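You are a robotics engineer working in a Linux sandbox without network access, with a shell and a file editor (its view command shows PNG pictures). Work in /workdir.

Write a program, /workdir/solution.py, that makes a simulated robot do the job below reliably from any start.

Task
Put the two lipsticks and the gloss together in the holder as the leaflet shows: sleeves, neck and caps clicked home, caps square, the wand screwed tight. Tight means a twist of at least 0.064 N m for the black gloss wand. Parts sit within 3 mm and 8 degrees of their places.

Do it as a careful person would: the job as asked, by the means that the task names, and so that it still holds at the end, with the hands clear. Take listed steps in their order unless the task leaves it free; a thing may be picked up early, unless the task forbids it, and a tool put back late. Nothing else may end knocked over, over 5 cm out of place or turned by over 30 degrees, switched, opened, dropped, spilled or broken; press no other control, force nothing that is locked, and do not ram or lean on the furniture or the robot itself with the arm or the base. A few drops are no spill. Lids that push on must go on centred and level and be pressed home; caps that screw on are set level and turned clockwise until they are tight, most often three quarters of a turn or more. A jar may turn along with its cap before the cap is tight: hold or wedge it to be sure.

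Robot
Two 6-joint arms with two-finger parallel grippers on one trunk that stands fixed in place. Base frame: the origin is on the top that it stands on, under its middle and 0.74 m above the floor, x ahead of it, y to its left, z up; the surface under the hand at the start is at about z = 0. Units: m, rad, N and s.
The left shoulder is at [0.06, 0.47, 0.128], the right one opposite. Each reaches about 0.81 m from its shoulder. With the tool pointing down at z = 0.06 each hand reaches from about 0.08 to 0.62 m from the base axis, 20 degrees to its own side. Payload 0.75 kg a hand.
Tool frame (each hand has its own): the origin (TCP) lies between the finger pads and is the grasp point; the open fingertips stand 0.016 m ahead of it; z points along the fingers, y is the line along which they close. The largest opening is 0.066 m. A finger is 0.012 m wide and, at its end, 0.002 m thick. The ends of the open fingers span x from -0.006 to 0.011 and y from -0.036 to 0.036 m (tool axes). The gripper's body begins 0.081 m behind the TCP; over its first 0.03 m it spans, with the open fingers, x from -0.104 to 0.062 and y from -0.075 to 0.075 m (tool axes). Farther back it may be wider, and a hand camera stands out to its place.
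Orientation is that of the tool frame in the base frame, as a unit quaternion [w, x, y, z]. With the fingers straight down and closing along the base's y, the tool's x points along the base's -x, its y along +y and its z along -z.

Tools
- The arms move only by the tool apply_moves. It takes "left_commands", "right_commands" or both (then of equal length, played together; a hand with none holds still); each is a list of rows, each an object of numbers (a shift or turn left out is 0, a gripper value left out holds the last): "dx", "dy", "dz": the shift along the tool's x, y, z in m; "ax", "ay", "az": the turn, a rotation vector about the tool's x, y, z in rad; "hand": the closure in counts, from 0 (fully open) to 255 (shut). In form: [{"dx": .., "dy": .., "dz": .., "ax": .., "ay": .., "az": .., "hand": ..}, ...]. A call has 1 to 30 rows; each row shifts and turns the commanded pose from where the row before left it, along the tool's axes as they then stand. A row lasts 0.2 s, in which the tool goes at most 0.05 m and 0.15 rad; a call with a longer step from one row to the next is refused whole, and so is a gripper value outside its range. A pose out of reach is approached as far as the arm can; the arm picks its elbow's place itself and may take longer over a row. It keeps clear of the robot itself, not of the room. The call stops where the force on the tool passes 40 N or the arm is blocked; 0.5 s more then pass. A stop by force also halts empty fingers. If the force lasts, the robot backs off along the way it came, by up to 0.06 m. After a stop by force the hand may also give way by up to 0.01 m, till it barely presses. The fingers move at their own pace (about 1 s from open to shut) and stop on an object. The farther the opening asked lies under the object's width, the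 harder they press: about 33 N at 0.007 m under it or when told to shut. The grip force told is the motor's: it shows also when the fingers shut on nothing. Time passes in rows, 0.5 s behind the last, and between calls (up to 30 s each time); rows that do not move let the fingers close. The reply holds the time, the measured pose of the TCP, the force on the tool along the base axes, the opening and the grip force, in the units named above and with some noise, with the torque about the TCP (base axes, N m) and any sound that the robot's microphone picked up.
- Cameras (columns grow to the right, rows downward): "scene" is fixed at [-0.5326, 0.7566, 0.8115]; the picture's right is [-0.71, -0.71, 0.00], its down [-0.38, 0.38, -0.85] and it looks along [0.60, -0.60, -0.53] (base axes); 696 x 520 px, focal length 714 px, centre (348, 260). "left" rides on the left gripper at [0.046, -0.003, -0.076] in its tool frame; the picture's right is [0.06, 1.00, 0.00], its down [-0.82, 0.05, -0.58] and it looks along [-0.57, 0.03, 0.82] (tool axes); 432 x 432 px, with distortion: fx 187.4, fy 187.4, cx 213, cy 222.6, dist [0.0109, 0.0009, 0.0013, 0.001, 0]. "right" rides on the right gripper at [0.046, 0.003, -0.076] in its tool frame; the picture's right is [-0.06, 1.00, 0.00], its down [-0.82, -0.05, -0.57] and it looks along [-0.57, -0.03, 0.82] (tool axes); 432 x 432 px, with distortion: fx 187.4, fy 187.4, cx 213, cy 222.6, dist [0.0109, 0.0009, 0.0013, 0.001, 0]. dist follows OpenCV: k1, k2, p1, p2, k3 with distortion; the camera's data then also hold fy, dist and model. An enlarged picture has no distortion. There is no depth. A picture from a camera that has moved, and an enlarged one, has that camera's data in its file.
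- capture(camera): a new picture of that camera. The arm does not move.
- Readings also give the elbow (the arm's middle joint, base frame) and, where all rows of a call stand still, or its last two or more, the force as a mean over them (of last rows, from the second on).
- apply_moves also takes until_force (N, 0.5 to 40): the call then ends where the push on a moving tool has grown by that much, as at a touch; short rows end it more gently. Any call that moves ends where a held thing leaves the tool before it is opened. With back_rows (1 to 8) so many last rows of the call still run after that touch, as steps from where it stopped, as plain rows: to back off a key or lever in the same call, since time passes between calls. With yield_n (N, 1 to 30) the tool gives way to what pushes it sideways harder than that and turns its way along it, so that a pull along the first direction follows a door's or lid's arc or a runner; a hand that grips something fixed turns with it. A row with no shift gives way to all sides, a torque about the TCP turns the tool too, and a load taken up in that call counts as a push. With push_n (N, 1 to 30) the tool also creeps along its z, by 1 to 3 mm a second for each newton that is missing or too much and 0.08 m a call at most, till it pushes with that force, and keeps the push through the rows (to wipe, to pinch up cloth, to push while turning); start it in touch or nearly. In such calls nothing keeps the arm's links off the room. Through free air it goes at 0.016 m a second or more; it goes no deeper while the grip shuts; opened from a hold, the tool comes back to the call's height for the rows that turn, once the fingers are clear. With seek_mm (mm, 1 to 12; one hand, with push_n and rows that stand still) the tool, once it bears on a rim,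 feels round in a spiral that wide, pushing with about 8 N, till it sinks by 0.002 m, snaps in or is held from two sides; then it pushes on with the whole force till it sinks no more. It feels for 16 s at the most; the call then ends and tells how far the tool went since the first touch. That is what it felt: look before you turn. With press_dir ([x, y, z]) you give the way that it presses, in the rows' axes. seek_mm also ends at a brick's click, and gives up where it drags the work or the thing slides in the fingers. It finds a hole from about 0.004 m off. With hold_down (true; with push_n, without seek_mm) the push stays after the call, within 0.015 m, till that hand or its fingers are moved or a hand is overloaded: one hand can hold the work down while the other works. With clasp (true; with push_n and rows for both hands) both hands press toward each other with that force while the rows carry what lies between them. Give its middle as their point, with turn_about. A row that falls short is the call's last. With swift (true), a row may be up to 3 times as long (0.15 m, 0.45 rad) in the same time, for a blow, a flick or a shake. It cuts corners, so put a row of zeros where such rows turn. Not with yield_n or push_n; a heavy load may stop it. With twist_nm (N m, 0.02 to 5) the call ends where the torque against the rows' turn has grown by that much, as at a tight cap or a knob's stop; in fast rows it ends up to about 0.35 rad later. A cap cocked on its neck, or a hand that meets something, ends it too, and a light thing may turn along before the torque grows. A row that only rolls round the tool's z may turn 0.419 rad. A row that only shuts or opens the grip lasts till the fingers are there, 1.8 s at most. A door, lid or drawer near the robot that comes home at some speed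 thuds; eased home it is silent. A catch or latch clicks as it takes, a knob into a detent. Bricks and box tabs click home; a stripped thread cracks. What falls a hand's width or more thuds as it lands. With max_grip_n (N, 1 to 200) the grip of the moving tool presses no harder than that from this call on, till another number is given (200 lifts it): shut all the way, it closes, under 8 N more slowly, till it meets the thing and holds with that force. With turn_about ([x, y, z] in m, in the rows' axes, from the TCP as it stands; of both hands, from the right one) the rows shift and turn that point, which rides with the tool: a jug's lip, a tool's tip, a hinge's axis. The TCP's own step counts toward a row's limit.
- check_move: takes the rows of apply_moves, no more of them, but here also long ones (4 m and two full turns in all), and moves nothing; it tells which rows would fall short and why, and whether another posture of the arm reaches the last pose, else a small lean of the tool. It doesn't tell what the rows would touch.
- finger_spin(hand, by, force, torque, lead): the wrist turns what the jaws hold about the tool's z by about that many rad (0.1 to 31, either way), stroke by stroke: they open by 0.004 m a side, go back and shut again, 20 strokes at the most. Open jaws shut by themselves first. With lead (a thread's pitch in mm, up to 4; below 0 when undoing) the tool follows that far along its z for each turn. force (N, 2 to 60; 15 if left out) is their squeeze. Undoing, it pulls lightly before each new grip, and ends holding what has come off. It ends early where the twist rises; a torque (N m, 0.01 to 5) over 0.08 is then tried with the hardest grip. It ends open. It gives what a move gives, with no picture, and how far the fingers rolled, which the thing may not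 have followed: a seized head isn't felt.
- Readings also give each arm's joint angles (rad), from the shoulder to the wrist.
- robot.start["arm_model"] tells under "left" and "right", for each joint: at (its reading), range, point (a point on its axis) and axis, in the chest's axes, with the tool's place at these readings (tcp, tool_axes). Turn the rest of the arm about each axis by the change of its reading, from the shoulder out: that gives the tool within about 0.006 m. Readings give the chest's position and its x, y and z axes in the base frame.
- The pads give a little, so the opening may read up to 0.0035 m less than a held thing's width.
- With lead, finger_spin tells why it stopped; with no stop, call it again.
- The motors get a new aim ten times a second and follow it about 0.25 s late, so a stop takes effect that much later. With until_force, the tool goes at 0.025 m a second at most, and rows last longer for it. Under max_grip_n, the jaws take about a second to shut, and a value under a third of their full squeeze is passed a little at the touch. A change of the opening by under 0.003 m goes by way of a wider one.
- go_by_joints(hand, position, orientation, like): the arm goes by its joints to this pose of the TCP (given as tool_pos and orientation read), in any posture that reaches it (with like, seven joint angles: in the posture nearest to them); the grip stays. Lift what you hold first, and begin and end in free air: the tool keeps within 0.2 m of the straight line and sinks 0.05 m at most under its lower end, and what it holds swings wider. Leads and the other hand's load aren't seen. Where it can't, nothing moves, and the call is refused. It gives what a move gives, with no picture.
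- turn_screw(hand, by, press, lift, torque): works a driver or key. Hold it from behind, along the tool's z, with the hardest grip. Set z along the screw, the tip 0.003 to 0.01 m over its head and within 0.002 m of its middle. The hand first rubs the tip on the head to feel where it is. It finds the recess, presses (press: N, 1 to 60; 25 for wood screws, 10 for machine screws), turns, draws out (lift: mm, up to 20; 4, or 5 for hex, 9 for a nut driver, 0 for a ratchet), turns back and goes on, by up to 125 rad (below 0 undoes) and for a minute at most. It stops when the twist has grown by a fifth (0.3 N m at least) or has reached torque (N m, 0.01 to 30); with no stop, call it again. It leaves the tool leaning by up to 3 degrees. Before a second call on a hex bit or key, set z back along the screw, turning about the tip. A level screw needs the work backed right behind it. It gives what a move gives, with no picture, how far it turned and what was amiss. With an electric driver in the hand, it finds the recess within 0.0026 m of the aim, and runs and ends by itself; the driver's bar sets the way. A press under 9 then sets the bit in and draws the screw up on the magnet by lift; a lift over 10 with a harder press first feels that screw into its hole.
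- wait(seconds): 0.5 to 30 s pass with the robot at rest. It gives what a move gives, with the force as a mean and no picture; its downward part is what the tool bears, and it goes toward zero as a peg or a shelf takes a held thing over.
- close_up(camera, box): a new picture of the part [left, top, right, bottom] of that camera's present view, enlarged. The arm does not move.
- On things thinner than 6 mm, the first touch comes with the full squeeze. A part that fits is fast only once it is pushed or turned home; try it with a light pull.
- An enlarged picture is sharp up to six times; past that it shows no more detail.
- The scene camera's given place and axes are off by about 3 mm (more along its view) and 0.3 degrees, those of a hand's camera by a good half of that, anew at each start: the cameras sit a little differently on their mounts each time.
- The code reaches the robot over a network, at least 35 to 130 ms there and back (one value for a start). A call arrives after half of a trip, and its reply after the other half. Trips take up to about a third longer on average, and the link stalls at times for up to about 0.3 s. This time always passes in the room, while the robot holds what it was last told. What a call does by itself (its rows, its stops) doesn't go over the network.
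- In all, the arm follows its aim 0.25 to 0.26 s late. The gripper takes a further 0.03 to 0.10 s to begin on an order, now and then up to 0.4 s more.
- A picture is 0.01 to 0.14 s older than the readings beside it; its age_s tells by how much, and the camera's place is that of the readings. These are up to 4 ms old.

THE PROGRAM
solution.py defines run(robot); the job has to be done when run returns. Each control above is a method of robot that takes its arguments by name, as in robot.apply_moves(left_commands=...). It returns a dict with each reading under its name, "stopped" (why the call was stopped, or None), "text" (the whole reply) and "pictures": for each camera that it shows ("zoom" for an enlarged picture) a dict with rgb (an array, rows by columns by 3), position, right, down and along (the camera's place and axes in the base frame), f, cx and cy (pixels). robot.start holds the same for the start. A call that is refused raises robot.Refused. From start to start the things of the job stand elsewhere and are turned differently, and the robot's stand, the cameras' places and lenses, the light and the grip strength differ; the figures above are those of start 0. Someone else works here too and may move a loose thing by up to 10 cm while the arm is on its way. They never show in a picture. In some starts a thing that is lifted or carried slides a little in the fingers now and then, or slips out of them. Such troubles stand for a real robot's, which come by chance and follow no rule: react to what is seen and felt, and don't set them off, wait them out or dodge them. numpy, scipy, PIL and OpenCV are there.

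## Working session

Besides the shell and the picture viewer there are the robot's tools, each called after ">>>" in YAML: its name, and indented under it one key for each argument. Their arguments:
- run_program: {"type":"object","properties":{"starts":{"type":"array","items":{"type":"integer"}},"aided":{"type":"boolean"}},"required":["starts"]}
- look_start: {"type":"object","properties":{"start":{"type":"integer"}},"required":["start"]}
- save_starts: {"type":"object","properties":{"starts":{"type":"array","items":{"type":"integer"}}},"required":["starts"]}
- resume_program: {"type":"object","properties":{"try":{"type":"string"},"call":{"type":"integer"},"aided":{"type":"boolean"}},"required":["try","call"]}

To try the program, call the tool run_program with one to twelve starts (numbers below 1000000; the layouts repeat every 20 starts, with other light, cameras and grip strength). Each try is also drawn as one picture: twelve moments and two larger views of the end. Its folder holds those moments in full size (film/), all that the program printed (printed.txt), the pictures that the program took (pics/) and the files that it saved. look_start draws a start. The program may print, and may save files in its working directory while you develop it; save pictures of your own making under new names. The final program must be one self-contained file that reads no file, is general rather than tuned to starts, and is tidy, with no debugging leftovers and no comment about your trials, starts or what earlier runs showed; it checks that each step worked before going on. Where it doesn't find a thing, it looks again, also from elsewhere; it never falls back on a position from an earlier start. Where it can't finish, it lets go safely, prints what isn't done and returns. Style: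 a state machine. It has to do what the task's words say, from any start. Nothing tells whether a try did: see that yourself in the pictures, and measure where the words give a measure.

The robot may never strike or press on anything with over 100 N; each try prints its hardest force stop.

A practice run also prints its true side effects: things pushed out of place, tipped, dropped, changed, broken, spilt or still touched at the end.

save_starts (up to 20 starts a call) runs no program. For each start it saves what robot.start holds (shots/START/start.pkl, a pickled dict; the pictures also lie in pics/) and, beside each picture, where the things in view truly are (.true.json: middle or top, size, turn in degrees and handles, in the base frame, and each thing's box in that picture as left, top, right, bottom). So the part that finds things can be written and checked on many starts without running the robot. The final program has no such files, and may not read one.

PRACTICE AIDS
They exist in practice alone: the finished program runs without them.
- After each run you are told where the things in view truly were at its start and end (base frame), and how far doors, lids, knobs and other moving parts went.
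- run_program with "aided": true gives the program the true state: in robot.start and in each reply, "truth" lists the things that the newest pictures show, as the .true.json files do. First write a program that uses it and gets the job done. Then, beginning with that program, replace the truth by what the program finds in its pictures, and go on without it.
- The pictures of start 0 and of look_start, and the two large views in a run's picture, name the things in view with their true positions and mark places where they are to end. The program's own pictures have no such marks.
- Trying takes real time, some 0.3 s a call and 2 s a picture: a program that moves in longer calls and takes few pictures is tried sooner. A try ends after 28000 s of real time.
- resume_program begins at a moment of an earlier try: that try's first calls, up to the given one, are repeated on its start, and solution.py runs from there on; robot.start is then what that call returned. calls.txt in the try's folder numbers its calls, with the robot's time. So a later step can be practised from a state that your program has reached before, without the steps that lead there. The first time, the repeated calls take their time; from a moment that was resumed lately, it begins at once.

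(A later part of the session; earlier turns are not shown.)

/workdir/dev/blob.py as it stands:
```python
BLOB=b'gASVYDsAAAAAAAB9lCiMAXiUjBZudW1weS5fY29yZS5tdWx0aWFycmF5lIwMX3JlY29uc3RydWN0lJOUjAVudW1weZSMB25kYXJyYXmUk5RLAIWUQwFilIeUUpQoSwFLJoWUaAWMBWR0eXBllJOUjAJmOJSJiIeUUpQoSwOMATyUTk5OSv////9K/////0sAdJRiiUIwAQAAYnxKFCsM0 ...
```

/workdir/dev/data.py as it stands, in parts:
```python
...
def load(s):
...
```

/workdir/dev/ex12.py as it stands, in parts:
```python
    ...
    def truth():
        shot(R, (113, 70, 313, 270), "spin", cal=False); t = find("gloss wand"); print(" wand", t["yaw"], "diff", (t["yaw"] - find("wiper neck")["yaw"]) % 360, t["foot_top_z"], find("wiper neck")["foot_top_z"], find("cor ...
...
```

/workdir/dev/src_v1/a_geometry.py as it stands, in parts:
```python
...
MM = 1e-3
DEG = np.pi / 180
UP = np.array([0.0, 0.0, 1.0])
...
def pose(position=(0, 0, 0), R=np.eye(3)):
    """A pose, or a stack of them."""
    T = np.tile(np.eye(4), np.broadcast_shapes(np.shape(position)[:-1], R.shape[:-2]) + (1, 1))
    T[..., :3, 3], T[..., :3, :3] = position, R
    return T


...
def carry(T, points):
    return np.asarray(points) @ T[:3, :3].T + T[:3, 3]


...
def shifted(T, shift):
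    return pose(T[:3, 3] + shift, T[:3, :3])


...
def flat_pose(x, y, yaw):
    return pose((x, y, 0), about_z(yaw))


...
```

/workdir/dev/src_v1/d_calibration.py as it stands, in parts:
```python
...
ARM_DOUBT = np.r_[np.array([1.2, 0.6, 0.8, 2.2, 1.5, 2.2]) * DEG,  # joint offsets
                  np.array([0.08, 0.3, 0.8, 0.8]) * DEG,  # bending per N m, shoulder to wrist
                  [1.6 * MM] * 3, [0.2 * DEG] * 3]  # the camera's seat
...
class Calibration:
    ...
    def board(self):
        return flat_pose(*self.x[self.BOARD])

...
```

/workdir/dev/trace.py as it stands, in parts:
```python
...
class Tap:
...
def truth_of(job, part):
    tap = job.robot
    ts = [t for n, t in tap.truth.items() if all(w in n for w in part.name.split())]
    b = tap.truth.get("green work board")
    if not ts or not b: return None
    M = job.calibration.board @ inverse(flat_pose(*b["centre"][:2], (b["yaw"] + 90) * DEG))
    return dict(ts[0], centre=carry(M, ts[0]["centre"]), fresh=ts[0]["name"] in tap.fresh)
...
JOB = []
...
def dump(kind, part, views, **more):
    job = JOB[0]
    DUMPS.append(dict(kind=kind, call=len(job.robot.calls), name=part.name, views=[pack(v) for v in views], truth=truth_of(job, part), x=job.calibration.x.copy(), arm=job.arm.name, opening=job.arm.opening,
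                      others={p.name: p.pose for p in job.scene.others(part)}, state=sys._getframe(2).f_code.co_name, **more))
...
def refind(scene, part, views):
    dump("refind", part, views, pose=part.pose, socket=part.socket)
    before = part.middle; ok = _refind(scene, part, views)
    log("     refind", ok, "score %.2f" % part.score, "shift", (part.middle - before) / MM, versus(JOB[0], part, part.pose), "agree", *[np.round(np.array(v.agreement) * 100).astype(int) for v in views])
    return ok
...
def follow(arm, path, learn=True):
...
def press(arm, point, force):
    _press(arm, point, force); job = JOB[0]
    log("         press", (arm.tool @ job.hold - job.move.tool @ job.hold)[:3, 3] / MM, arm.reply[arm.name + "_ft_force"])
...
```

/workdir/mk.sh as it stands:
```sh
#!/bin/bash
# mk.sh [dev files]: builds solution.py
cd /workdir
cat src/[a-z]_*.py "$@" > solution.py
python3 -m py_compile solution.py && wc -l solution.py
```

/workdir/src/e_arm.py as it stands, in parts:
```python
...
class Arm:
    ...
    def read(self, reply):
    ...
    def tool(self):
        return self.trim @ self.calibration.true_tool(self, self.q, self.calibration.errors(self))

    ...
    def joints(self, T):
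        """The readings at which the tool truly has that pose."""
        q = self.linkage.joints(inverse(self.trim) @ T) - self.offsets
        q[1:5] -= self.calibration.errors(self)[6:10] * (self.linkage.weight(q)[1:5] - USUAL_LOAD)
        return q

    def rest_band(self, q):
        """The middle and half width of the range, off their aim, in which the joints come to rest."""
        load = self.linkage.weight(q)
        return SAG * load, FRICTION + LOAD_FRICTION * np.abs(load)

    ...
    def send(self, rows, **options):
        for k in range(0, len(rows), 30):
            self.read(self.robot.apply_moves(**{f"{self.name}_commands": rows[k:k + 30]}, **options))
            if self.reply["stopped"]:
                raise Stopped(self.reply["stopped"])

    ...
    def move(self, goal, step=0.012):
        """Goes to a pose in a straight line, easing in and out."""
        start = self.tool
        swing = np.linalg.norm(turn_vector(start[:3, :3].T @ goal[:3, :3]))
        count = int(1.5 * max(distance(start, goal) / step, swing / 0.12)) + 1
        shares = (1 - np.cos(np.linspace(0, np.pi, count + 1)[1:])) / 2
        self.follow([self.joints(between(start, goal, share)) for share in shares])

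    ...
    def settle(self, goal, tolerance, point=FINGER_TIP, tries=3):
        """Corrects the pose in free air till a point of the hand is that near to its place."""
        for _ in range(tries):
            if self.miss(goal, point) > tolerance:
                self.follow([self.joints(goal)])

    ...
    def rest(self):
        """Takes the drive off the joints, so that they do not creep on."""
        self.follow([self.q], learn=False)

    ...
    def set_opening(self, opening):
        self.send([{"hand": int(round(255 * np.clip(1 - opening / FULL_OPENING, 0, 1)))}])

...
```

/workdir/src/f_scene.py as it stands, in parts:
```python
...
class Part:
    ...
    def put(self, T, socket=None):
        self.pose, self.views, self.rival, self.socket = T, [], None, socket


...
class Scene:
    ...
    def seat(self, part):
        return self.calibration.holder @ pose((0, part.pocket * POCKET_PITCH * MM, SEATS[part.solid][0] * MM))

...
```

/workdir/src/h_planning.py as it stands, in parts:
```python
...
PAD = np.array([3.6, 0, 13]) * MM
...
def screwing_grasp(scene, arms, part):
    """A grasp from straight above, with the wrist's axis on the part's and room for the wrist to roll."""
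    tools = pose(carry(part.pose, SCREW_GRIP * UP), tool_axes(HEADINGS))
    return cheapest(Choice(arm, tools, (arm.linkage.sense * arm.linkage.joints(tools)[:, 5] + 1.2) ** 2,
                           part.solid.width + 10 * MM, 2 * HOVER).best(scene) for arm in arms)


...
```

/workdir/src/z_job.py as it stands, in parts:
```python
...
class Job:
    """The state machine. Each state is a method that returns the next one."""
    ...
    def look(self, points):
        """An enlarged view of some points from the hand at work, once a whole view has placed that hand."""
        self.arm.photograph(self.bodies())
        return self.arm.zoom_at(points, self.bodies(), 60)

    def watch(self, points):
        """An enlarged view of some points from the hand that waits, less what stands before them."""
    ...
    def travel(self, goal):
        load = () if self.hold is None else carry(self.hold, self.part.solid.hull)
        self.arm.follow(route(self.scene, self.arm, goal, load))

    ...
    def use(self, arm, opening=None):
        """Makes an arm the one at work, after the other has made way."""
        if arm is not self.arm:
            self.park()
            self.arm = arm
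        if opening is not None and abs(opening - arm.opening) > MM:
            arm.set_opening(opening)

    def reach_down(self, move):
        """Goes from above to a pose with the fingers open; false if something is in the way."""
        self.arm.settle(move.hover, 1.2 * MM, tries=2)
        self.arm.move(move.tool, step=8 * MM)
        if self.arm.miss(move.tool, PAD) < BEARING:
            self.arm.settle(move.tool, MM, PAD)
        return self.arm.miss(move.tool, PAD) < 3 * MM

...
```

```bash
cd /workdir && for r in 026_start220 026_start223 026_start232; do echo == $r; grep -n "pop\|spin" runs/$r/trace.txt | head -6; done; python3 - <<'E'
import pickle
for run in ('220','223','232'):
  D=pickle.load(open(f'runs/026_start{run}/calls.pkl','rb'))
  k=0
  for i,(n,kw,r) in enumerate(D['calls']):
    if n=='finger_spin':
        p=D['calls'][i-1][2]
        h=kw['hand']
        print(run,i+1,'before',p[h+'_tool_pos'],p[h+'_ft_force'],'after',r[h+'_tool_pos'],r[h+'_ft_force'],r.get('heard'),r['stopped'],[l for l in r['text'].split('\n') if l.startswith(('fingers','strokes'))], r['time_s']-p['time_s'])
        k+=1
        if r.get('heard'): break
E
```

```text
== 026_start220
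453:   #495 finger_spin stopped: the twist at the wrist rose to the torque asked for heard: None
454:     spin (3.683, True) q6 2.9 ['strokes: 4']
462:     spin (3.997, False) q6 2.6 ['strokes: 3']
470:   #519 finger_spin stopped: it has come off its thread and is still held heard: pop
471:     spin (1.03, False) q6 -0.0 ['heard: pop', 'strokes: 1']
478:   #529 finger_spin stopped: the arm has no room for the strokes heard: None
== 026_start223
458:   #493 finger_spin stopped: it has come off its thread and is still held heard: pop
459:     spin (2.705, False) q6 1.6 ['heard: pop', 'strokes: 2']
466:     spin (3.997, False) q6 2.1 ['strokes: 3']
475:     spin (3.997, False) q6 1.7 ['strokes: 3']
483:     spin (3.997, False) q6 0.8 ['strokes: 3']
489:     spin (3.997, False) q6 2.6 ['strokes: 3']
== 026_start232
436:     spin (3.997, False) q6 2.4 ['strokes: 5']
446:     spin (3.997, False) q6 2.2 ['strokes: 3']
453:   #474 finger_spin stopped: it has come off its thread and is still held heard: pop
454:     spin (2.705, False) q6 1.7 ['heard: pop', 'strokes: 2']
462:     spin (3.997, False) q6 1.6 ['strokes: 4']
468:     spin (3.997, False) q6 1.2 ['strokes: 4']
220 495 before [0.2915, -0.0674, 0.1198] [5.2, 8.5, 2.6] after [0.2905, -0.0691, 0.121] [2.2, 4.5, 1.5] None the twist at the wrist rose to the torque asked for ['fingers rolled: 3.683', 'strokes: 4'] 28.600000000000023
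220 507 before [0.2919, -0.067, 0.1174] [3.9, 5.6, 4.3] after [0.29, -0.0703, 0.1164] [-3.0, -4.8, -1.8] None None ['fingers rolled: 3.997', 'strokes: 3'] 21.899999999999977
220 519 before [0.292, -0.0671, 0.1186] [1.6, 3.6, 5.6] after [0.2912, -0.0667, 0.1176] [0.1, -0.1, 3.6] pop it has come off its thread and is still held ['fingers rolled: 1.03', 'strokes: 1'] 5.0
223 493 before [0.2947, -0.0782, 0.1219] [1.5, 0.9, 5.1] after [0.2938, -0.078, 0.1189] [2.5, 3.9, 2.5] pop it has come off its thread and is still held ['fingers rolled: 2.705', 'strokes: 2'] 6.7000000000000455
232 449 before [0.2909, -0.0699, 0.1232] [5.2, 9.5, -0.3] after [0.2908, -0.0712, 0.1186] [-0.4, -1.4, 0.1] None None ['fingers rolled: 3.997', 'strokes: 5'] 32.0
232 463 before [0.291, -0.0711, 0.1223] [-5.7, -10.0, -1.0] after [0.2912, -0.0699, 0.1209] [-3.0, -5.4, -2.1] None None ['fingers rolled: 3.997', 'strokes: 3'] 16.799999999999955
232 474 before [0.2907, -0.0707, 0.1209] [1.2, 2.8, 5.4] after [0.2894, -0.0709, 0.1182] [-5.4, -8.4, -4.2] pop it has come off its thread and is still held ['fingers rolled: 2.705', 'strokes: 2'] 7.0
```

```bash
cd /workdir && cat dev/ex8.py dev/ex9.py; for r in 016_start9 017_start9 022_start9; do echo == $r; cut -c1-200 runs/$r/printed.txt | tail -42; done
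```

```text
def run(robot):
    note(robot.start)
    cal, arms = setup(robot); L, R = arms["left"], arms["right"]
    warm(cal, arms, ["right"])
    G = grab(R, "coral tube", -22, 14); put(R, G, "coral tube", -1, 30, 0, 12, off=(1.5, 0))
    G = grab(R, "wiper neck", 50, 7, tilt=20); put(R, G, "wiper neck", -1, 84, 60, 8, presses=(3, 3, 3))
    G = grab(R, "gloss wand", 0, 18, back=3.6)
    put(R, G, "gloss wand", -1, 98, 0, 66, release=False)
    print(R.reply.keys())
    pickle.dump((cal.x, cal.covariance, R.aim, G), open("state.pkl", "wb"))
    for k in range(5):
        r = robot.finger_spin(hand="right", by=1.5, force=15, torque=0.08, lead=2); R.read(r)
        say(R, "spin"); print(r["right_ft_torque"], r["right_joint angles"])
        shot(R, (113, 70, 313, 270), "spin", cal=False); print(brief("gloss wand"), brief("wiper neck"), brief("coral tube"))
    save()
def run(robot):
    cal, arms, G = thaw(robot, BLOB); R = arms["right"]; R.aim = R.q.copy(); L = arms["left"]
    def state(tag):
        r = R.reply
        print(tag, "q6 %.1f" % (R.q[5] / DEG), "Tz", r["right_ft_torque"][2], "Fz", r["right_ft_force"][2], "z %.1f" % (R.tool[2, 3] / MM), "w %.1f" % (R.opening / MM), [l for l in r["text"].split("\n") if not l.startswith(("left", "right", "time", "chest", "stop"))] or "", (r["stopped"] or "")[:150], end=" ")
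    def roll(a):
        R.send(R.rows_to(R.aim + [0, 0, 0, 0, 0, a * DEG]))
    def truth():
        shot(R, (113, 70, 313, 270), "spin", cal=False); t = find("gloss wand"); print("   wand", t["yaw"], "diff", (t["yaw"] - find("wiper neck")["yaw"]) % 360, "tube", find("coral tube")["yaw"])
    def regrip():
        R.set_opening(0.028); roll(-120 - R.aim[5] / DEG); R.set_opening(0, max_grip_n=200)
    regrip()
    r = robot.finger_spin(hand="right", by=2.5, force=20, torque=0.08, lead=2); R.read(r); R.aim = R.q.copy(); state("finger_spin"); truth()
    for step, tw in ((0.1, 0.03), (0.1, 0.064), (0.2, 0.064), (0.4, 0.064), (0.4, 0.1), (0.4, 0.15)):
        regrip()
        n = int(2.0 / step)
        R.aim[5] += n * step
        R.send([{"az": step}] * n, twist_nm=tw); state("step %.2f twist %.3f" % (step, tw)); truth()
    R.set_opening(0.028); go(R, shifted(R.tool, (0, 0, 0.05)), 0.02); park(R)
    P = pocket(cal, -1) + (0, 0, 0.06)
    R0 = tool_axes(-60 * DEG, 50 * DEG); cam = pose((0, 0, 0), R0) @ L.camera_in_tool
    travel(L, pose(P - 0.17 * (about_z(-60 * DEG) @ np.array([1, 0, -0.1])) - cam[:3, 3], R0), 0.13)
    peek(L, P, "side", 36); peek(L, P, "side", 80)
    save()
== 016_start9
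shut q6 -120.0 Tz -0.01 Fz 0.2 z 120.8 w 17.4      wand 151.0 diff 304.0 tube 179.0
twist 0.030 q6 -96.0 Tz 0.01 Fz 0.6 z 120.9 w 17.4      wand 128.0 diff 282.0 tube 178.0
twist 0.030 q6 -72.3 Tz 0.06 Fz 0.1 z 121.0 w 17.4      wand 104.0 diff 263.0 tube 178.0
twist 0.045 q6 -48.4 Tz 0.06 Fz 0.7 z 121.0 w 17.4      wand 80.0 diff 259.0 tube 178.0
twist 0.064 q6 -24.1 Tz 0.03 Fz 0.7 z 120.9 w 17.4      wand 56.0 diff 259.0 tube 178.0
twist 0.080 q6 -0.1 Tz 0.11 Fz 2.8 z 120.4 w 17.4      wand 32.0 diff 258.0 tube 178.0
twist 0.100 q6 23.4 Tz 0.06 Fz 2.8 z 120.7 w 17.4      wand 9.0 diff 258.0 tube 178.0
twist 0.150 q6 47.3 Tz 0.1 Fz 2.0 z 120.6 w 17.4      wand -15.0 diff 258.0 tube 178.0
shut q6 -119.7 Tz 0.0 Fz 4.1 z 120.6 w 17.4      wand -14.0 diff 258.0 tube 179.0
pressed q6 -119.7 Tz 0.01 Fz 16.9 z 119.8 w 17.4      wand -14.0 diff 258.0 tube 179.0
twist 0.045 q6 -96.3 Tz 0.09 Fz 8.5 z 119.9 w 17.4      wand -37.0 diff 258.0 tube 178.0
twist 0.064 q6 -72.3 Tz 0.07 Fz 12.3 z 119.8 w 17.4      wand -61.0 diff 258.0 tube 178.0
twist 0.080 q6 -48.3 Tz 0.07 Fz 15.4 z 119.8 w 17.4      wand -85.0 diff 258.0 tube 178.0
twist 0.100 q6 -23.9 Tz 0.09 Fz 13.5 z 120.1 w 17.4      wand -110.0 diff 257.0 tube 178.0
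twist 0.150 q6 -0.3 Tz 0.13 Fz 15.2 z 120.1 w 17.4      wand -133.0 diff 258.0 tube 178.0
shut q6 -119.7 Tz -0.01 Fz -0.3 z 124.2 w 17.4      wand -132.0 diff 258.0 tube 179.0
pressed q6 -119.7 Tz 0.04 Fz 18.2 z 123.2 w 17.4      wand -132.0 diff 258.0 tube 179.0
twist 0.045 q6 -96.7 Tz 0.07 Fz 13.0 z 123.2 w 17.4      wand -155.0 diff 258.0 tube 178.0
twist 0.064 q6 -72.5 Tz 0.09 Fz 19.0 z 123.1 w 17.4      wand -180.0 diff 257.0 tube 178.0
twist 0.080 q6 -48.6 Tz 0.04 Fz 12.0 z 123.1 w 17.3      wand 156.0 diff 257.0 tube 178.0
twist 0.100 q6 -24.4 Tz 0.04 Fz 15.4 z 123.0 w 17.3      wand 132.0 diff 258.0 tube 178.0
twist 0.150 q6 -0.6 Tz 0.09 Fz 19.2 z 122.9 w 17.3      wand 108.0 diff 257.0 tube 178.0
== 017_start9
finger_spin q6 -31.0 Tz 0.07 Fz 2.1 z 121.1 w 28.8 ['fingers rolled: 1.134', 'strokes: 2'] the twist at the wrist rose to the torque asked for    wand 87.0 diff 256.0 tube -180.0
step 0.10 twist 0.030 q6 -112.2 Tz -0.02 Fz 0.0 z 121.3 w 17.5  stopped in row 3 (right hand): the torque grew by the amount asked; the commanded pose is now the measured one    wand 80.0 diff 254.0 t
step 0.10 twist 0.064 q6 -77.7 Tz -0.01 Fz 0.7 z 121.6 w 17.4  stopped in row 10 (right hand): the torque grew by the amount asked; the commanded pose is now the measured one    wand 37.0 diff 249.0 t
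step 0.20 twist 0.064 q6 -76.2 Tz -0.09 Fz -0.2 z 121.8 w 17.3  stopped in row 6 (right hand): the torque grew by the amount asked; the commanded pose is now the measured one    wand -2.0 diff 245.0 t
step 0.40 twist 0.064 q6 -105.3 Tz -0.06 Fz 0.1 z 122.1 w 17.2 ['heard: pop'] stopped in row 3 (right hand): the torque grew by the amount asked; the commanded pose is now the measured one    wand 0.0
step 0.40 twist 0.100 q6 -8.1 Tz 0.07 Fz 2.9 z 122.3 w 17.6      wand -114.0 diff 253.0 tube 179.0
step 0.40 twist 0.150 q6 -8.3 Tz 0.03 Fz -0.1 z 121.8 w 17.6      wand 132.0 diff 253.0 tube 179.0
== 022_start9
finger_spin 0.08 q6 24 Tz -0.03 Fz 1.2 z 123.3 ['fingers rolled: 1.728', 'strokes: 3'] the twist at the wrist rose to the torque asked for  wand 51.0 diff 242.0 [0.034, 0.122]
finger_spin 0.08 q6 -49 Tz 0.01 Fz 1.3 z 123.7 ['fingers rolled: 0.436', 'strokes: 2'] the twist at the wrist rose to the torque asked for  wand 27.0 diff 241.0 [0.034, 0.122]
finger_spin 0.10 q6 108 Tz 0.07 Fz 0.0 z 124.0 ['fingers rolled: 2.531', 'strokes: 7'] the arm has no room for the strokes  wand -109.0 diff 242.0 [0.034, 0.123]
finger_spin 0.15 q6 71 Tz 0.01 Fz -3.0 z 121.2 ['fingers rolled: 3.002', 'strokes: 2']   wand 98.0 diff 241.0 [0.034, 0.122]
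step 0.05 twist 0.064 push 0 q6 -15 Tz 0.03 Fz -0.3 z 123.4 ['heard: pop']   wand 13.0 diff 242.0 [0.035, 0.124]
step 0.10 twist 0.080 push 0 q6 14 Tz 0.03 Fz 0.8 z 119.1    wand -100.0 diff 241.0 [0.035, 0.123]
step 0.10 twist 0.064 push 4 q6 14 Tz 0.07 Fz 2.8 z 117.9    wand 148.0 diff 241.0 [0.034, 0.122]
step 0.20 twist 0.100 push 4 q6 14 Tz 0.1 Fz 8.3 z 120.5    wand 34.0 diff 241.0 [0.034, 0.122]
step 0.20 twist 0.080 push 4 q6 14 Tz 0.07 Fz 9.9 z 121.5    wand -80.0 diff 241.0 [0.034, 0.122]
step 0.30 twist 0.100 push 4 q6 3 Tz 0.1 Fz 8.4 z 120.2    wand 177.0 diff 241.0 [0.034, 0.122]
step 0.40 twist 0.120 push 4 q6 14 Tz 0.02 Fz 1.1 z 119.5    wand 64.0 diff 242.0 [0.034, 0.122]
step 0.40 twist 0.100 push 4 q6 14 Tz 0.09 Fz 10.8 z 121.0    wand -50.0 diff 241.0 [0.034, 0.122]
step 0.40 twist 0.300 push 4 q6 14 Tz 0.06 Fz 3.5 z 120.2    wand -164.0 diff 241.0 [0.034, 0.122]
 wand -164.0 diff 241.0 [0.034, 0.122]
```

```bash
cd /workdir && cat > dev/mkthaw.py <<'E'
"""mkthaw.py RUN CALL: writes dev/blob.py, from which thaw(robot) rebuilds the job as it was at that call"""
import sys,pickle,zlib,base64,os,numpy as np
run,call=sys.argv[1],int(sys.argv[2])
D=pickle.load(open(f'/workdir/runs/{run}/calls.pkl','rb'))
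st=dict(D['start']); st.pop('truth',None); st['pictures']={k:dict(p,rgb=np.zeros((432,432,3),np.uint8)) for k,p in st['pictures'].items()}
last=[r for n,k,r in D['calls'][:call] if isinstance(r,dict) and 'left_tool_pos' in r][-1]
last={k:v for k,v in last.items() if k not in('pictures','text','truth')}
B=dict(start=st,last=last)
if os.path.exists(f'/workdir/runs/{run}/snaps.pkl'):
    B['snap']=[s for s in pickle.load(open(f'/workdir/runs/{run}/snaps.pkl','rb')) if s['call']==call][-1]; print(B['snap']['state'])
else:
    B['dump']={k:v for k,v in [d for d in pickle.load(open(f'/workdir/runs/{run}/dumps.pkl','rb')) if d['call']<=call][-1].items() if k!='views'}
open('/workdir/dev/blob.py','w').write('\nBLOB = %r\n'%base64.b64encode(zlib.compress(pickle.dumps(B))).decode())
E
cat > dev/thaw.py <<'E'

import base64, zlib
def thaw(robot):
    B = pickle.loads(zlib.decompress(base64.b64decode(BLOB)))
    tap = Tap(robot); tap.start = B["start"]; job = Job(tap); JOB.append(job); cal = job.calibration
    d = B["dump"]; cal.x = d["x"]; cal.covariance = np.diag(np.r_[[1e-4, 1e-4, 3e-4] * 2, ARM_DOUBT * 0.1, ARM_DOUBT * 0.1] ** 2)
    for arm in job.arms:
        arm.read(dict(B["last"], stopped=None)); arm.aim = arm.q - arm.rest_band(arm.q)[0]; arm.sounds.clear()
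    job.arm = job.arms[d["arm"] == "left"]
    job.scene.leaflet = cal.board @ flat_pose(0.2, 0, 0)
    for p in job.scene.parts: p.put(job.scene.seat(p), job.scene.seat(p))
    job.todo = job.scene.parts[-1:]
    tap.truth["green work board"] = dict(centre=cal.board[:3, 3], yaw=cal.x[2] / DEG - 90)
    return job
def brief(job):
    out = []
    for n in ("gloss wand", "wiper neck", "gloss tube"):
        p = [p for p in job.scene.parts if p.name == n][0]; t = truth_of(job, p)
        if t: out.append(f"{n[-4:]} {(t['centre'] - carry(job.scene.seat(p), p.solid.length / 2 * UP)) / MM} t{t['tilt']} y{t['yaw']}")
    return " ".join(out)
def peek(job):
    job.watch(job.part.hull); return brief(job)
def done(job):
    pickle.dump(dict(start=job.robot.start, calls=job.robot.calls), open("calls.pkl", "wb"))
E
cat > dev/ex20.py <<'E'

def run(robot):
    job = thaw(robot)
    try: body(job)
    except Exception: print(traceback.format_exc()[-700:])
    done(job)
def body(job):
    part = job.part; move = screwing_grasp(job.scene, job.arms, part); arm = move.arm; job.use(arm, move.opening); job.move = move
    def say(tag, goal):
        print(tag, (carry(arm.tool, PAD) - carry(goal, PAD)) / MM, "F", arm.reply[arm.name + "_ft_force"], "w %.1f" % (arm.opening / MM), arm.sounds, peek(job))
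    def grip(depth, x, force):
        job.travel(move.hover); refind(job.scene, part, [job.look(part.hull), job.watch(part.hull)])
        R = move.tool[:3, :3]; move.tool = pose(carry(part.socket, (part.solid.length - depth) * UP) - R @ (x, 0, 16 * MM), R)
        job.reach_down(move); arm.send([{"hand": 255}], max_grip_n=force); arm.sounds.clear(); say("grip", move.tool); return move.tool
    def lateral(T, way, press=0):
        for k in range(1, 12):
            arm.follow([arm.joints(shifted(T, 1.5 * k * MM * way - press * MM * UP))], learn=False); say(" side %.1f" % (1.5 * k), T)
            if arm.sounds: break
        arm.move(T); arm.settle(T, 0.7 * MM, PAD); say(" back", T)
    def resnap(T):
        for lift in (2, 4, 6, 8):
            if arm.sounds[-1:] != ["pop"]: break
            arm.follow([arm.joints(shifted(T, lift * MM * UP))], learn=False); say(" lift %d" % lift, T)
            arm.follow([arm.joints(shifted(T, -4 * MM * UP))], learn=False); arm.press(carry(arm.tool, PAD), 4); say(" down", T)
            arm.rest()
    def let_go():
        arm.rest(); arm.set_opening(move.opening); arm.move(move.hover)
    T = grip(18 * MM, 0, 20); lateral(T, T[:3, 1]); resnap(T); let_go()
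    T = grip(5 * MM, 2 * MM, 12); lateral(T, T[:3, 1]); resnap(T); let_go()
    T = grip(5 * MM, 2 * MM, 12); lateral(T, T[:3, 0]); resnap(T); let_go()
E
python3 dev/mkthaw.py 026_start222 392 && ./mk.sh dev/trace.py dev/blob.py dev/thaw.py dev/ex20.py; sed -n 388,394p runs/026_start222/calls.txt
```

```text
2126 solution.py
388 482.0 s apply_moves
389 483.6 s apply_moves
390 483.8 s close_up
391 484.0 s close_up
392 484.3 s close_up
393 485.9 s apply_moves
394 488.9 s apply_moves
```

>>> resume_program:
  try: "026_start222"
  call: 392
  aided: true

```text
start 222: the program ran to its end; ended at 507 s after 30 calls; force stops 0; side effects: gloss wand is still touched; picture: runs/027_start222/film.png
truly, at the start (base frame, m): garnet lipstick case middle [0.372, 0.2, 0.02], turned 31.0 degrees; garnet lipstick bullet middle [0.37, -0.122, 0.026], turned 139.0 degrees; petal lipstick case middle [0.127, -0.021, 0.012], turned -28.0 degrees; petal lipstick bullet middle [0.153, 0.103, 0.018], turned -139.0 degrees; coral gloss tube middle [0.438, -0.183, 0.033], turned -152.0 degrees; gold twist sleeve middle [0.386, 0.028, 0.032], turned 132.0 degrees; garnet lipstick cap middle [0.353, 0.107, 0.034], turned 89.0 degrees; silver twist sleeve middle [0.161, 0.231, 0.024], turned -112.0 degrees; petal lipstick cap middle [0.32, 0.252, 0.034], turned 81.0 degrees; white wiper neck middle [0.173, -0.062, 0.011], turned -179.0 degrees; black gloss wand middle [0.38, -0.225, 0.06], turned 90.0 degrees; steel lipstick holder middle [0.29, -0.01, 0.019], turned -90.0 degrees; green work board middle [0.3, -0.01, 0.035], turned -90.0 degrees; lip set leaflet middle [0.565, -0.01, 0.133], turned -90.0 degrees; white wash cloth middle [0.255, -0.442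, 0.019]
truly, at the end (base frame, m): garnet lipstick case middle [0.29, 0.048, 0.03], turned 0.0 degrees; garnet lipstick bullet middle [0.29, 0.048, 0.07], turned 162.0 degrees; petal lipstick case middle [0.29, -0.01, 0.03], turned -90.0 degrees; coral gloss tube middle [0.291, -0.068, 0.051], turned 180.0 degrees; gold twist sleeve middle [0.29, 0.048, 0.048], turned 123.0 degrees; garnet lipstick cap middle [0.29, 0.048, 0.068], turned 90.0 degrees; petal lipstick cap middle [0.29, -0.01, 0.068], turned -1.0 degrees; white wiper neck middle [0.291, -0.068, 0.087], turned 165.0 degrees; black gloss wand middle [0.291, -0.068, 0.082], turned 112.0 degrees; steel lipstick holder middle [0.29, -0.01, 0.019], turned -90.0 degrees; green work board middle [0.3, -0.01, 0.035], turned -90.0 degrees; lip set leaflet middle [0.565, -0.01, 0.133], turned -90.0 degrees; white wash cloth middle [0.255, -0.442, 0.019]
grip [0.4 1.1 0.3] F [0.6, 0.6, 3.9] w 17.5 [] wand [0.7 1.  0. ] t0 y112.0 neck [0.7 1.  0. ] t0 y165.0 tube [ 0.7  0.  -0. ] t0 y-180.0
 side 1.5 [-0.4 -0.1  0.8] F [9.2, 14.0, 1.3] w 17.5 [] wand [-0.4 -1.   0. ] t0 y112.0 neck [-0.4 -1.   0. ] t0 y165.0 tube [-0.4  0.  -0. ] t0 y-180.0
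 side 3.0 [-1.2 -1.   0.8] F [9.2, 14.7, 1.5] w 17.5 [] wand [-1.4 -1.   0. ] t0 y112.0 neck [-1.4 -1.   0. ] t1 y165.0 tube [-0.4 -1.  -0. ] t1 y-180.0
 side 4.5 [-1.2 -1.6  1. ] F [9.9, 13.5, 1.1] w 17.5 [] wand [-1.4 -2.   0. ] t1 y112.0 neck [-1.4 -2.   0. ] t1 y165.0 tube [-1.4 -1.  -0. ] t2 y-180.0
 side 6.0 [-3.3 -2.8  1.4] F [8.0, 13.0, 1.8] w 17.5 ['pop'] wand [-3.4 -3.   1. ] t1 y112.0 neck [-3.4 -3.   1. ] t1 y165.0 tube [-1.4 -1.   1. ] t3 y180.0
 back [0.5 0.4 0.9] F [7.6, 11.0, 5.6] w 17.5 ['pop'] wand [0.6 1.  1. ] t1 y112.0 neck [0.6 1.  1. ] t1 y165.0 tube [ 0.6  0.  -0. ] t0 y-180.0
 lift 2 [ 0.1 -0.   3.5] F [-2.2, -3.9, -4.9] w 17.5 ['pop'] wand [0.6 0.  3. ] t1 y112.0 neck [0.6 0.  3. ] t1 y165.0 tube [-0.4  0.  -0. ] t0 y-180.0
resnap(T); let_go()
                                                    ~~~~~~^^^
  File "solution.py", line 2120, in resnap
    arm.follow([arm.joints(shifted(T, -4 * MM * UP))], learn=False); arm.press(carry(arm.tool, PAD), 4); say(" down", T)
                                                                     ~~~~~~~~~^^^^^^^^^^^^^^^^^^^^^^^^^
  File "solution.py", line 2051, in press
    log("         press", (arm.tool @ job.hold - job.move.tool @ job.hold)[:3, 3] / MM, arm.reply[arm.name + "_ft_force"])
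                           ~~~~~~~~~^~~~~~~~~~
ValueError: matmul: Input operand 1 does not have enough dimensions (has 0, gufunc core with signature (n?,k),(k,m?)->(n?,m?) requires 1)
```

```bash
cd /workdir && sed -i 's/    job.todo = job.scene.parts\[-1:\]/    job.todo = job.scene.parts[-1:]; Arm.press = _press/' dev/thaw.py && ./mk.sh dev/trace.py dev/blob.py dev/thaw.py dev/ex20.py
```

```text
2126 solution.py
```

>>> resume_program:
  try: "026_start222"
  call: 392
  aided: true

```text
start 222: the program ran to its end; ended at 574 s after 125 calls; force stops 0; side effects: none; picture: runs/028_start222/film.png
truly, at the start (base frame, m): garnet lipstick case middle [0.372, 0.2, 0.02], turned 31.0 degrees; garnet lipstick bullet middle [0.37, -0.122, 0.026], turned 139.0 degrees; petal lipstick case middle [0.127, -0.021, 0.012], turned -28.0 degrees; petal lipstick bullet middle [0.153, 0.103, 0.018], turned -139.0 degrees; coral gloss tube middle [0.438, -0.183, 0.033], turned -152.0 degrees; gold twist sleeve middle [0.386, 0.028, 0.032], turned 132.0 degrees; garnet lipstick cap middle [0.353, 0.107, 0.034], turned 89.0 degrees; silver twist sleeve middle [0.161, 0.231, 0.024], turned -112.0 degrees; petal lipstick cap middle [0.32, 0.252, 0.034], turned 81.0 degrees; white wiper neck middle [0.173, -0.062, 0.011], turned -179.0 degrees; black gloss wand middle [0.38, -0.225, 0.06], turned 90.0 degrees; steel lipstick holder middle [0.29, -0.01, 0.019], turned -90.0 degrees; green work board middle [0.3, -0.01, 0.035], turned -90.0 degrees; lip set leaflet middle [0.565, -0.01, 0.133], turned -90.0 degrees; white wash cloth middle [0.255, -0.442, 0.019]
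truly, at the end (base frame, m): garnet lipstick case middle [0.29, 0.048, 0.03], turned 0.0 degrees; petal lipstick case middle [0.29, -0.01, 0.03], turned -90.0 degrees; coral gloss tube middle [0.29, -0.068, 0.051], turned 180.0 degrees; garnet lipstick cap middle [0.29, 0.048, 0.068], turned 90.0 degrees; petal lipstick cap middle [0.29, -0.01, 0.068], turned -1.0 degrees; white wiper neck middle [0.29, -0.068, 0.088], turned 155.0 degrees; black gloss wand middle [0.29, -0.068, 0.083], turned 102.0 degrees; steel lipstick holder middle [0.29, -0.01, 0.019], turned -90.0 degrees; green work board middle [0.3, -0.01, 0.035], turned -90.0 degrees; lip set leaflet middle [0.565, -0.01, 0.133], turned -90.0 degrees; white wash cloth middle [0.255, -0.442, 0.019]
 y163.0 tube [-3.4 -2.   1. ] t8 y180.0
 side 15.0 [-10.8  -6.9   2.5] F [11.3, 13.4, 3.3] w 17.5 [] wand [-8.4 -4.9  2. ] t5 y110.0 neck [-8.4 -4.9  2. ] t5 y163.0 tube [-3.4 -2.   1. ] t9 y180.0
 side 16.5 [-12.4  -7.5   2.8] F [8.7, 13.4, 2.6] w 17.6 [] wand [-9.4 -4.9  3. ] t6 y109.0 neck [-9.5 -5.9  2. ] t6 y162.0 tube [-4.4 -1.9  1. ] t9 y180.0
 back [ 0.3 -0.2  0.9] F [-4.8, -8.8, 1.3] w 17.5 [] wand [1.6 0.  1. ] t2 y108.0 neck [1.6 0.  1. ] t2 y161.0 tube [ 0.6  0.  -0. ] t2 y-180.0
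grip [-0.1 -0.5 -1.8] F [-0.4, -1.7, 2.9] w 17.9 [] wand [-0.4  0.   1. ] t0 y109.0 neck [-0.4  0.   1. ] t0 y162.0 tube [-0.4  0.  -0. ] t0 y-180.0
 side 1.5 [ 0.2 -0.4 -0.6] F [0.2, 1.1, -6.1] w 17.9 [] wand [-0.4  0.   3. ] t0 y109.0 neck [-0.4  0.   2. ] t0 y162.0 tube [-0.4  0.  -0. ] t0 y-180.0
 side 3.0 [ 0.4 -2.9 -0.2] F [6.7, 14.5, 0.6] w 17.9 [] wand [ 0.6 -2.   3. ] t1 y109.0 neck [ 0.6 -3.   3. ] t1 y162.0 tube [-0.4 -1.  -0. ] t2 y-180.0
 side 4.5 [ 1.2 -3.6 -0.2] F [-5.3, -8.6, -1.7] w 17.9 [] wand [ 1.6 -3.   3. ] t1 y109.0 neck [ 0.6 -3.   3. ] t1 y162.0 tube [ 0.6 -1.   1. ] t3 y-180.0
 side 6.0 [ 2.2 -4.4  0.2] F [-1.1, -1.7, -0.5] w 17.9 [] wand [ 2.5 -4.   3. ] t0 y109.0 neck [ 2.5 -4.   3. ] t0 y162.0 tube [ 0.6 -2.   1. ] t4 y-180.0
 side 7.5 [ 2.4 -6.1 -0. ] F [7.2, 15.1, 1.7] w 17.9 [] wand [ 2.5 -5.   3. ] t0 y109.0 neck [ 2.5 -5.   3. ] t0 y162.0 tube [ 0.6 -2.   1. ] t6 y-180.0
 side 9.0 [ 3.3 -6.3 -0. ] F [6.7, 14.9, -0.2] w 17.9 [] wand [ 2.5 -6.   3. ] t1 y109.0 neck [ 2.5 -6.   3. ] t1 y162.0 tube [ 1.6 -2.   1. ] t6 y-180.0
 side 10.5 [ 3.9 -7.5  0.1] F [7.2, 14.2, 1.1] w 17.9 [] wand [ 3.5 -6.   3. ] t2 y108.0 neck [ 3.5 -6.   3. ] t2 y162.0 tube [ 1.5 -3.   1. ] t6 y-180.0
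 side 12.0 [ 4.8 -8.9  0.3] F [6.9, 13.8, 1.9] w 17.9 [] wand [ 3.5 -7.   3. ] t3 y108.0 neck [ 3.5 -7.   3. ] t3 y161.0 tube [ 1.5 -3.   1. ] t7 y-180.0
 side 13.5 [  5.4 -10.9   0.7] F [8.1, 14.7, 0.8] w 17.9 [] wand [ 3.5 -7.   4. ] t5 y107.0 neck [ 3.5 -8.   4. ] t5 y161.0 tube [ 1.5 -3.   1. ] t8 y-180.0
 side 15.0 [  6.2 -12.    0.6] F [6.6, 14.7, 2.5] w 17.9 [] wand [ 4.5 -8.   4. ] t6 y107.0 neck [ 4.5 -8.   4. ] t7 y160.0 tube [ 1.5 -3.   1. ] t8 y-180.0
 side 16.5 [  7.  -13.    0.5] F [7.4, 14.8, 1.8] w 17.9 [] wand [ 4.5 -8.   4. ] t8 y107.0 neck [ 4.5 -8.   4. ] t8 y160.0 tube [ 1.5 -3.   1. ] t8 y-180.0
 back [ 0.4  0.2 -0.1] F [-6.9, -11.9, -2.7] w 17.6 [] wand [-0.4  3.   3. ] t3 y106.0 neck [-0.4  2.   3. ] t3 y160.0 tube [-0.5  1.  -0. ] t2 y-180.0
```

```bash
cd /workdir && head -24 runs/028_start222/printed.txt | cut -c1-170
```

```text
grip [-0.   0.5  0. ] F [-3.1, -5.0, 2.0] w 17.5 [] wand [-0.3  0.   0. ] t0 y112.0 neck [-0.3  0.   0. ] t0 y165.0 tube [-0.3  0.  -0. ] t0 y-179.0
 side 1.5 [-0.6 -0.9  0.5] F [9.3, 14.4, 0.8] w 17.5 [] wand [-0.3 -1.   0. ] t0 y112.0 neck [-0.3 -1.   0. ] t0 y165.0 tube [-0.3  0.  -0. ] t1 y-180.0
 side 3.0 [-1.1 -1.   0.7] F [9.4, 14.2, 1.0] w 17.5 [] wand [-1.3 -1.   0. ] t0 y112.0 neck [-1.3 -1.   0. ] t0 y165.0 tube [-0.3 -1.  -0. ] t1 y-180.0
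 side 4.5 [-1.8 -1.6  0.7] F [8.9, 14.1, 1.4] w 17.5 [] wand [-1.3 -1.   0. ] t1 y112.0 neck [-1.3 -1.   0. ] t1 y165.0 tube [-1.3 -1.  -0. ] t1 y-180.0
 side 6.0 [-3.8 -2.4  1.3] F [8.7, 12.6, 1.9] w 17.5 ['pop'] wand [-4.4 -2.   1. ] t1 y112.0 neck [-4.4 -2.   1. ] t1 y165.0 tube [-2.4 -1.   1. ] t4 y180.0
 back [0.1 0.6 1. ] F [0.5, 1.7, 5.3] w 17.5 ['pop'] wand [0.6 1.  1. ] t1 y112.0 neck [0.6 1.  1. ] t1 y165.0 tube [ 0.6  0.  -0. ] t0 y180.0
 lift 2 [0.3 0.9 3.3] F [-3.7, -6.8, -4.9] w 17.5 ['pop'] wand [0.6 1.  3. ] t1 y112.0 neck [0.6 1.  3. ] t1 y165.0 tube [-0.4  1.  -0. ] t1 y-180.0
 down [ 0.5  1.3 -0.4] F [2.6, 5.5, 18.0] w 17.5 ['pop'] wand [0.6 1.  0. ] t0 y112.0 neck [0.6 1.  0. ] t0 y165.0 tube [ 0.6  1.  -0. ] t1 y180.0
 lift 4 [0.3 0.5 2.6] F [-0.1, 1.3, -5.8] w 17.5 ['pop'] wand [0.6 0.  3. ] t0 y112.0 neck [0.6 0.  3. ] t0 y165.0 tube [-0.4  0.  -0. ] t0 y-180.0
 down [ 0.6  1.5 -0.6] F [0.2, 0.7, 14.6] w 17.5 ['pop'] wand [0.6 1.  0. ] t0 y112.0 neck [0.6 1.  0. ] t0 y165.0 tube [ 0.6  1.  -0. ] t1 y180.0
 lift 6 [-0.9  0.6  3.6] F [0.4, 2.5, -6.9] w 17.5 ['pop'] wand [-0.4  0.   4. ] t1 y112.0 neck [-0.4  0.   4. ] t1 y165.0 tube [-0.4  0.  -0. ] t0 y-180.0
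 down [ 0.4  0.9 -0.5] F [0.1, 2.9, 16.2] w 17.5 ['pop'] wand [0.6 1.  0. ] t0 y111.0 neck [0.6 1.  0. ] t0 y165.0 tube [ 0.6  1.  -0. ] t1 y-180.0
 lift 8 [-0.3 -0.1  7.7] F [-3.0, -6.0, -4.8] w 17.5 ['pop'] wand [-0.4 -1.   8. ] t1 y111.0 neck [-0.4  0.   8. ] t1 y165.0 tube [-0.4  0.  -0. ] t0 y-180.0
 down [ 0.1  1.1 -0.7] F [-0.5, 0.7, 12.6] w 17.5 ['pop'] wand [0.6 1.  0. ] t0 y111.0 neck [0.6 1.  0. ] t0 y164.0 tube [ 0.6  1.  -0. ] t0 y-180.0
grip [-0.   0.1  0.6] F [-4.3, -8.8, -0.2] w 17.6 [] wand [-0.4  0.   0. ] t0 y111.0 neck [-0.4  0.   0. ] t0 y164.0 tube [-0.4  0.  -0. ] t0 y-180.0
 side 1.5 [-0.6  0.2  0.7] F [7.9, 13.2, 1.7] w 17.6 [] wand [-0.4  1.   0. ] t0 y111.0 neck [-1.4  1.   0. ] t0 y164.0 tube [-0.4  0.  -0. ] t1 y180.0
 side 3.0 [-2.  -1.4  1.1] F [7.9, 13.9, 3.1] w 17.6 [] wand [-2.4 -1.   1. ] t0 y111.0 neck [-2.4 -1.   1. ] t0 y164.0 tube [-1.4 -1.  -0. ] t2 y180.0
 side 4.5 [-3.7 -1.5  1.1] F [9.4, 12.9, 3.7] w 17.6 [] wand [-3.4 -1.   1. ] t0 y111.0 neck [-3.4 -1.   1. ] t0 y164.0 tube [-1.4 -1.  -0. ] t3 y180.0
 side 6.0 [-4.4 -2.1  1.6] F [7.6, 12.3, 2.1] w 17.6 [] wand [-4.4 -2.   1. ] t0 y111.0 neck [-4.4 -2.   1. ] t0 y164.0 tube [-2.4 -1.   1. ] t4 y180.0
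 side 7.5 [-5.4 -3.2  2.7] F [9.4, 13.9, 3.5] w 17.6 [] wand [-5.4 -2.9  2. ] t1 y111.0 neck [-5.4 -2.9  2. ] t1 y164.0 tube [-2.4 -1.   1. ] t5 y180.0
 side 9.0 [-7.1 -4.   2.8] F [9.5, 14.5, 3.4] w 17.6 [] wand [-6.4 -2.9  2. ] t1 y111.0 neck [-6.4 -2.9  2. ] t1 y164.0 tube [-3.4 -1.   1. ] t6 y180.0
 side 10.5 [-7.5 -4.2  2.8] F [9.4, 12.9, 4.0] w 17.6 [] wand [-6.4 -2.9  2. ] t1 y111.0 neck [-6.4 -2.9  2. ] t1 y164.0 tube [-3.4 -1.   1. ] t7 y180.0
 side 12.0 [-8.7 -5.   2.5] F [9.4, 13.9, 3.9] w 17.6 [] wand [-7.4 -3.9  2. ] t2 y110.0 neck [-7.4 -3.9  2. ] t3 y163.0 tube [-3.4 -2.   1. ] t7 y180.0
 side 13.5 [-10.1  -5.7   2.7] F [8.8, 12.7, 2.9] w 17.5 [] wand [-8.4 -3.9  2. ] t4 y110.0 neck [-8.4 -3.9  2. ] t4 y163.0 tube [-3.4 -2.   1. ] t8 y180.0
```

```bash
cd /workdir && cat > dev/ex21.py <<'E'

def run(robot):
    job = thaw(robot)
    try: body(job)
    except Exception: print(traceback.format_exc()[-700:])
    done(job)
def body(job):
    part = job.part; move = screwing_grasp(job.scene, job.arms, part); arm = move.arm; job.use(arm, move.opening); job.move = move
    def roll(steps, hand=None, **kw):
        rows = ([] if hand is None else [{"hand": hand}]) + [{"az": a} for a in steps]
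        arm.aim = arm.aim + (0, 0, 0, 0, 0, arm.linkage.sense * sum(steps)); arm.send(rows, **kw)
        return (arm.aim[5] - arm.reply[arm.name + "_joint angles"][6]) * arm.linkage.sense
    def say(tag, lag):
        T = move.tool; s = peek(job); w, n = (job.robot.truth[k]["yaw"] for k in ("black gloss wand", "white wiper neck"))
        print(tag, "lag %.3f" % (lag * 10.4), "Tz", arm.reply[arm.name + "_ft_torque"][2], (arm.tool[:3, 3] - T[:3, 3]) / MM, "w %.1f" % (arm.opening / MM), arm.sounds, "diff", (w - n) % 360, s[:30], s[-28:])
    job.travel(move.hover); refind(job.scene, part, [job.look(part.hull), job.watch(part.hull)])
    R = move.tool[:3, :3]; move.tool = pose(carry(part.socket, (part.solid.length - 12 * MM) * UP) - R @ (0.5 * MM, 0, 16 * MM), R)
    job.reach_down(move); arm.settle(move.tool, 0.5 * MM, PAD); arm.rest()
    OPEN = int(255 * (1 - 27 / 66)); F = [0.35] * 4 + [0.07, 0.03]; Bk = [-0.375] * 4
    for k in range(2): say("free", roll(F)); roll(Bk)
    for k in range(12):
        say("turn %d" % k, roll(F, 255, max_grip_n=15)); roll(Bk, OPEN)
    for k in range(2): say("free", roll(F)); roll(Bk)
    arm.send([{"hand": 255}])
    for k in range(8): say("slow", roll([0.04] * 4))
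    roll([-0.32] * 4, OPEN)
    arm.send([{"hand": 255}]); arm.press(carry(arm.tool, PAD), 8); arm.press(carry(arm.tool, PAD), 6)
    for k in range(8): say("pressed", roll([0.04] * 4))
    arm.rest(); arm.set_opening(move.opening); arm.move(move.hover)
E
./mk.sh dev/trace.py dev/blob.py dev/thaw.py dev/ex21.py
```

```text
2125 solution.py
```

>>> resume_program:
  try: "026_start222"
  call: 392
  aided: true

```text
start 222: the program ran to its end; ended at 609 s after 100 calls; force stops 0; side effects: none; picture: runs/029_start222/film.png
truly, at the start (base frame, m): garnet lipstick case middle [0.372, 0.2, 0.02], turned 31.0 degrees; garnet lipstick bullet middle [0.37, -0.122, 0.026], turned 139.0 degrees; petal lipstick case middle [0.127, -0.021, 0.012], turned -28.0 degrees; petal lipstick bullet middle [0.153, 0.103, 0.018], turned -139.0 degrees; coral gloss tube middle [0.438, -0.183, 0.033], turned -152.0 degrees; gold twist sleeve middle [0.386, 0.028, 0.032], turned 132.0 degrees; garnet lipstick cap middle [0.353, 0.107, 0.034], turned 89.0 degrees; silver twist sleeve middle [0.161, 0.231, 0.024], turned -112.0 degrees; petal lipstick cap middle [0.32, 0.252, 0.034], turned 81.0 degrees; white wiper neck middle [0.173, -0.062, 0.011], turned -179.0 degrees; black gloss wand middle [0.38, -0.225, 0.06], turned 90.0 degrees; steel lipstick holder middle [0.29, -0.01, 0.019], turned -90.0 degrees; green work board middle [0.3, -0.01, 0.035], turned -90.0 degrees; lip set leaflet middle [0.565, -0.01, 0.133], turned -90.0 degrees; white wash cloth middle [0.255, -0.442, 0.019]
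truly, at the end (base frame, m): garnet lipstick case middle [0.29, 0.048, 0.03], turned 0.0 degrees; petal lipstick case middle [0.29, -0.01, 0.03], turned -90.0 degrees; coral gloss tube middle [0.29, -0.068, 0.051], turned 178.0 degrees; garnet lipstick cap middle [0.29, 0.048, 0.068], turned 90.0 degrees; petal lipstick cap middle [0.29, -0.01, 0.068], turned -1.0 degrees; white wiper neck middle [0.29, -0.068, 0.087], turned -95.0 degrees; black gloss wand middle [0.29, -0.068, 0.078], turned -148.0 degrees; steel lipstick holder middle [0.29, -0.01, 0.019], turned -90.0 degrees; green work board middle [0.3, -0.01, 0.035], turned -90.0 degrees; lip set leaflet middle [0.565, -0.01, 0.133], turned -90.0 degrees; white wash cloth middle [0.255, -0.442, 0.019]
9 3.4] w 17.6 [] diff 307.0 wand [-0.4  0.  -4. ] t0 y52.0 e [-0.4  0.  -0. ] t0 y178.0
turn 10 lag 0.162 Tz 0.12 [1.7 1.1 3.5] w 17.7 [] diff 307.0 wand [-0.4  0.  -4. ] t0 y18.0 e [-0.4  0.  -0. ] t0 y178.0
turn 11 lag 0.068 Tz 0.1 [0.8 1.1 2.8] w 17.5 [] diff 307.0 wand [ 0.6  1.  -4. ] t1 y-17. e [-0.4  0.  -0. ] t1 y178.0
free lag 0.089 Tz 0.04 [1.1 1.  3. ] w 27.6 [] diff 307.0 wand [-0.4  0.  -4. ] t0 y-16. e [-0.4  0.  -0. ] t0 y178.0
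free lag 0.089 Tz 0.04 [1.  0.9 3.1] w 27.6 [] diff 307.0 wand [-0.4  0.  -4. ] t0 y-16. e [-0.4  0.  -0. ] t0 y178.0
slow lag 0.162 Tz 0.04 [0.8 1.1 3.2] w 17.7 [] diff 307.0 wand [ 0.6  0.  -4. ] t1 y-24. e [-0.4  0.  -0. ] t1 y178.0
slow lag 0.120 Tz 0.08 [0.7 1.2 3.1] w 17.7 [] diff 307.0 wand [ 0.6  0.  -4. ] t1 y-34. e [-0.4  0.  -0. ] t1 y178.0
slow lag 0.193 Tz 0.06 [0.5 1.  3. ] w 17.7 [] diff 307.0 wand [-0.4  0.  -4. ] t0 y-42. e [-0.4  0.  -0. ] t0 y178.0
slow lag 0.151 Tz 0.05 [0.7 0.9 3. ] w 17.7 [] diff 307.0 wand [ 0.6  0.  -4. ] t0 y-51. e [-0.4  0.  -0. ] t0 y178.0
slow lag 0.141 Tz 0.09 [0.9 1.  3.1] w 17.7 [] diff 306.0 wand [ 0.6  0.  -4. ] t0 y-61. e [-0.4  0.  -0. ] t1 y178.0
slow lag 0.099 Tz 0.07 [0.5 0.8 3.2] w 17.7 [] diff 307.0 wand [-0.4  0.  -4. ] t0 y-70. e [-0.4  0.  -0. ] t0 y178.0
slow lag 0.162 Tz 0.04 [0.8 0.8 3.2] w 17.7 [] diff 307.0 wand [-0.4  0.  -4. ] t0 y-78. e [-0.4  0.  -0. ] t0 y178.0
slow lag 0.141 Tz 0.05 [0.9 0.8 3.2] w 17.7 [] diff 306.0 wand [ 0.6  0.  -4. ] t0 y-88. e [-0.4  0.  -0. ] t0 y178.0
pressed lag 0.150 Tz 0.06 [-0.5 -1.  -0.1] w 18.1 [] diff 307.0 wand [-0.4 -1.  -4. ] t1 y-88. e [-0.4  0.  -0. ] t1 y178.0
pressed lag 0.140 Tz 0.07 [-0.4 -1.1 -0.2] w 17.5 [] diff 306.0 wand [-0.4 -1.  -4. ] t1 y-96. e [-0.4  0.  -0. ] t1 y178.0
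pressed lag 0.171 Tz 0.1 [-0.4 -1.  -0.4] w 17.5 [] diff 307.0 wand [-0.4 -1.  -4. ] t1 y-104 e [-0.4  0.  -0. ] t1 y178.0
pressed lag 0.202 Tz 0.09 [-0.4 -1.  -0.4] w 17.5 [] diff 307.0 wand [-0.4 -1.  -4. ] t1 y-113 e [-0.4  0.  -0. ] t1 y178.0
pressed lag 0.182 Tz 0.13 [-0.3 -0.9 -0.4] w 17.5 [] diff 307.0 wand [-0.4 -1.  -4. ] t1 y-122 e [-0.4  0.  -0. ] t1 y178.0
pressed lag 0.192 Tz 0.11 [-0.3 -1.  -0.5] w 17.5 [] diff 307.0 wand [-0.4 -1.  -4. ] t1 y-131 e [-0.4  0.  -0. ] t1 y178.0
pressed lag 0.130 Tz 0.08 [-0.4 -1.  -0.5] w 17.5 [] diff 307.0 wand [-0.4 -1.  -4. ] t1 y-140 e [-0.4  0.  -0. ] t1 y178.0
pressed lag 0.182 Tz 0.07 [-0.5 -1.  -0.6] w 17.5 [] diff 307.0 wand [-0.4 -1.  -4. ] t1 y-149 e [-0.4  0.  -0. ] t1 y178.0
```

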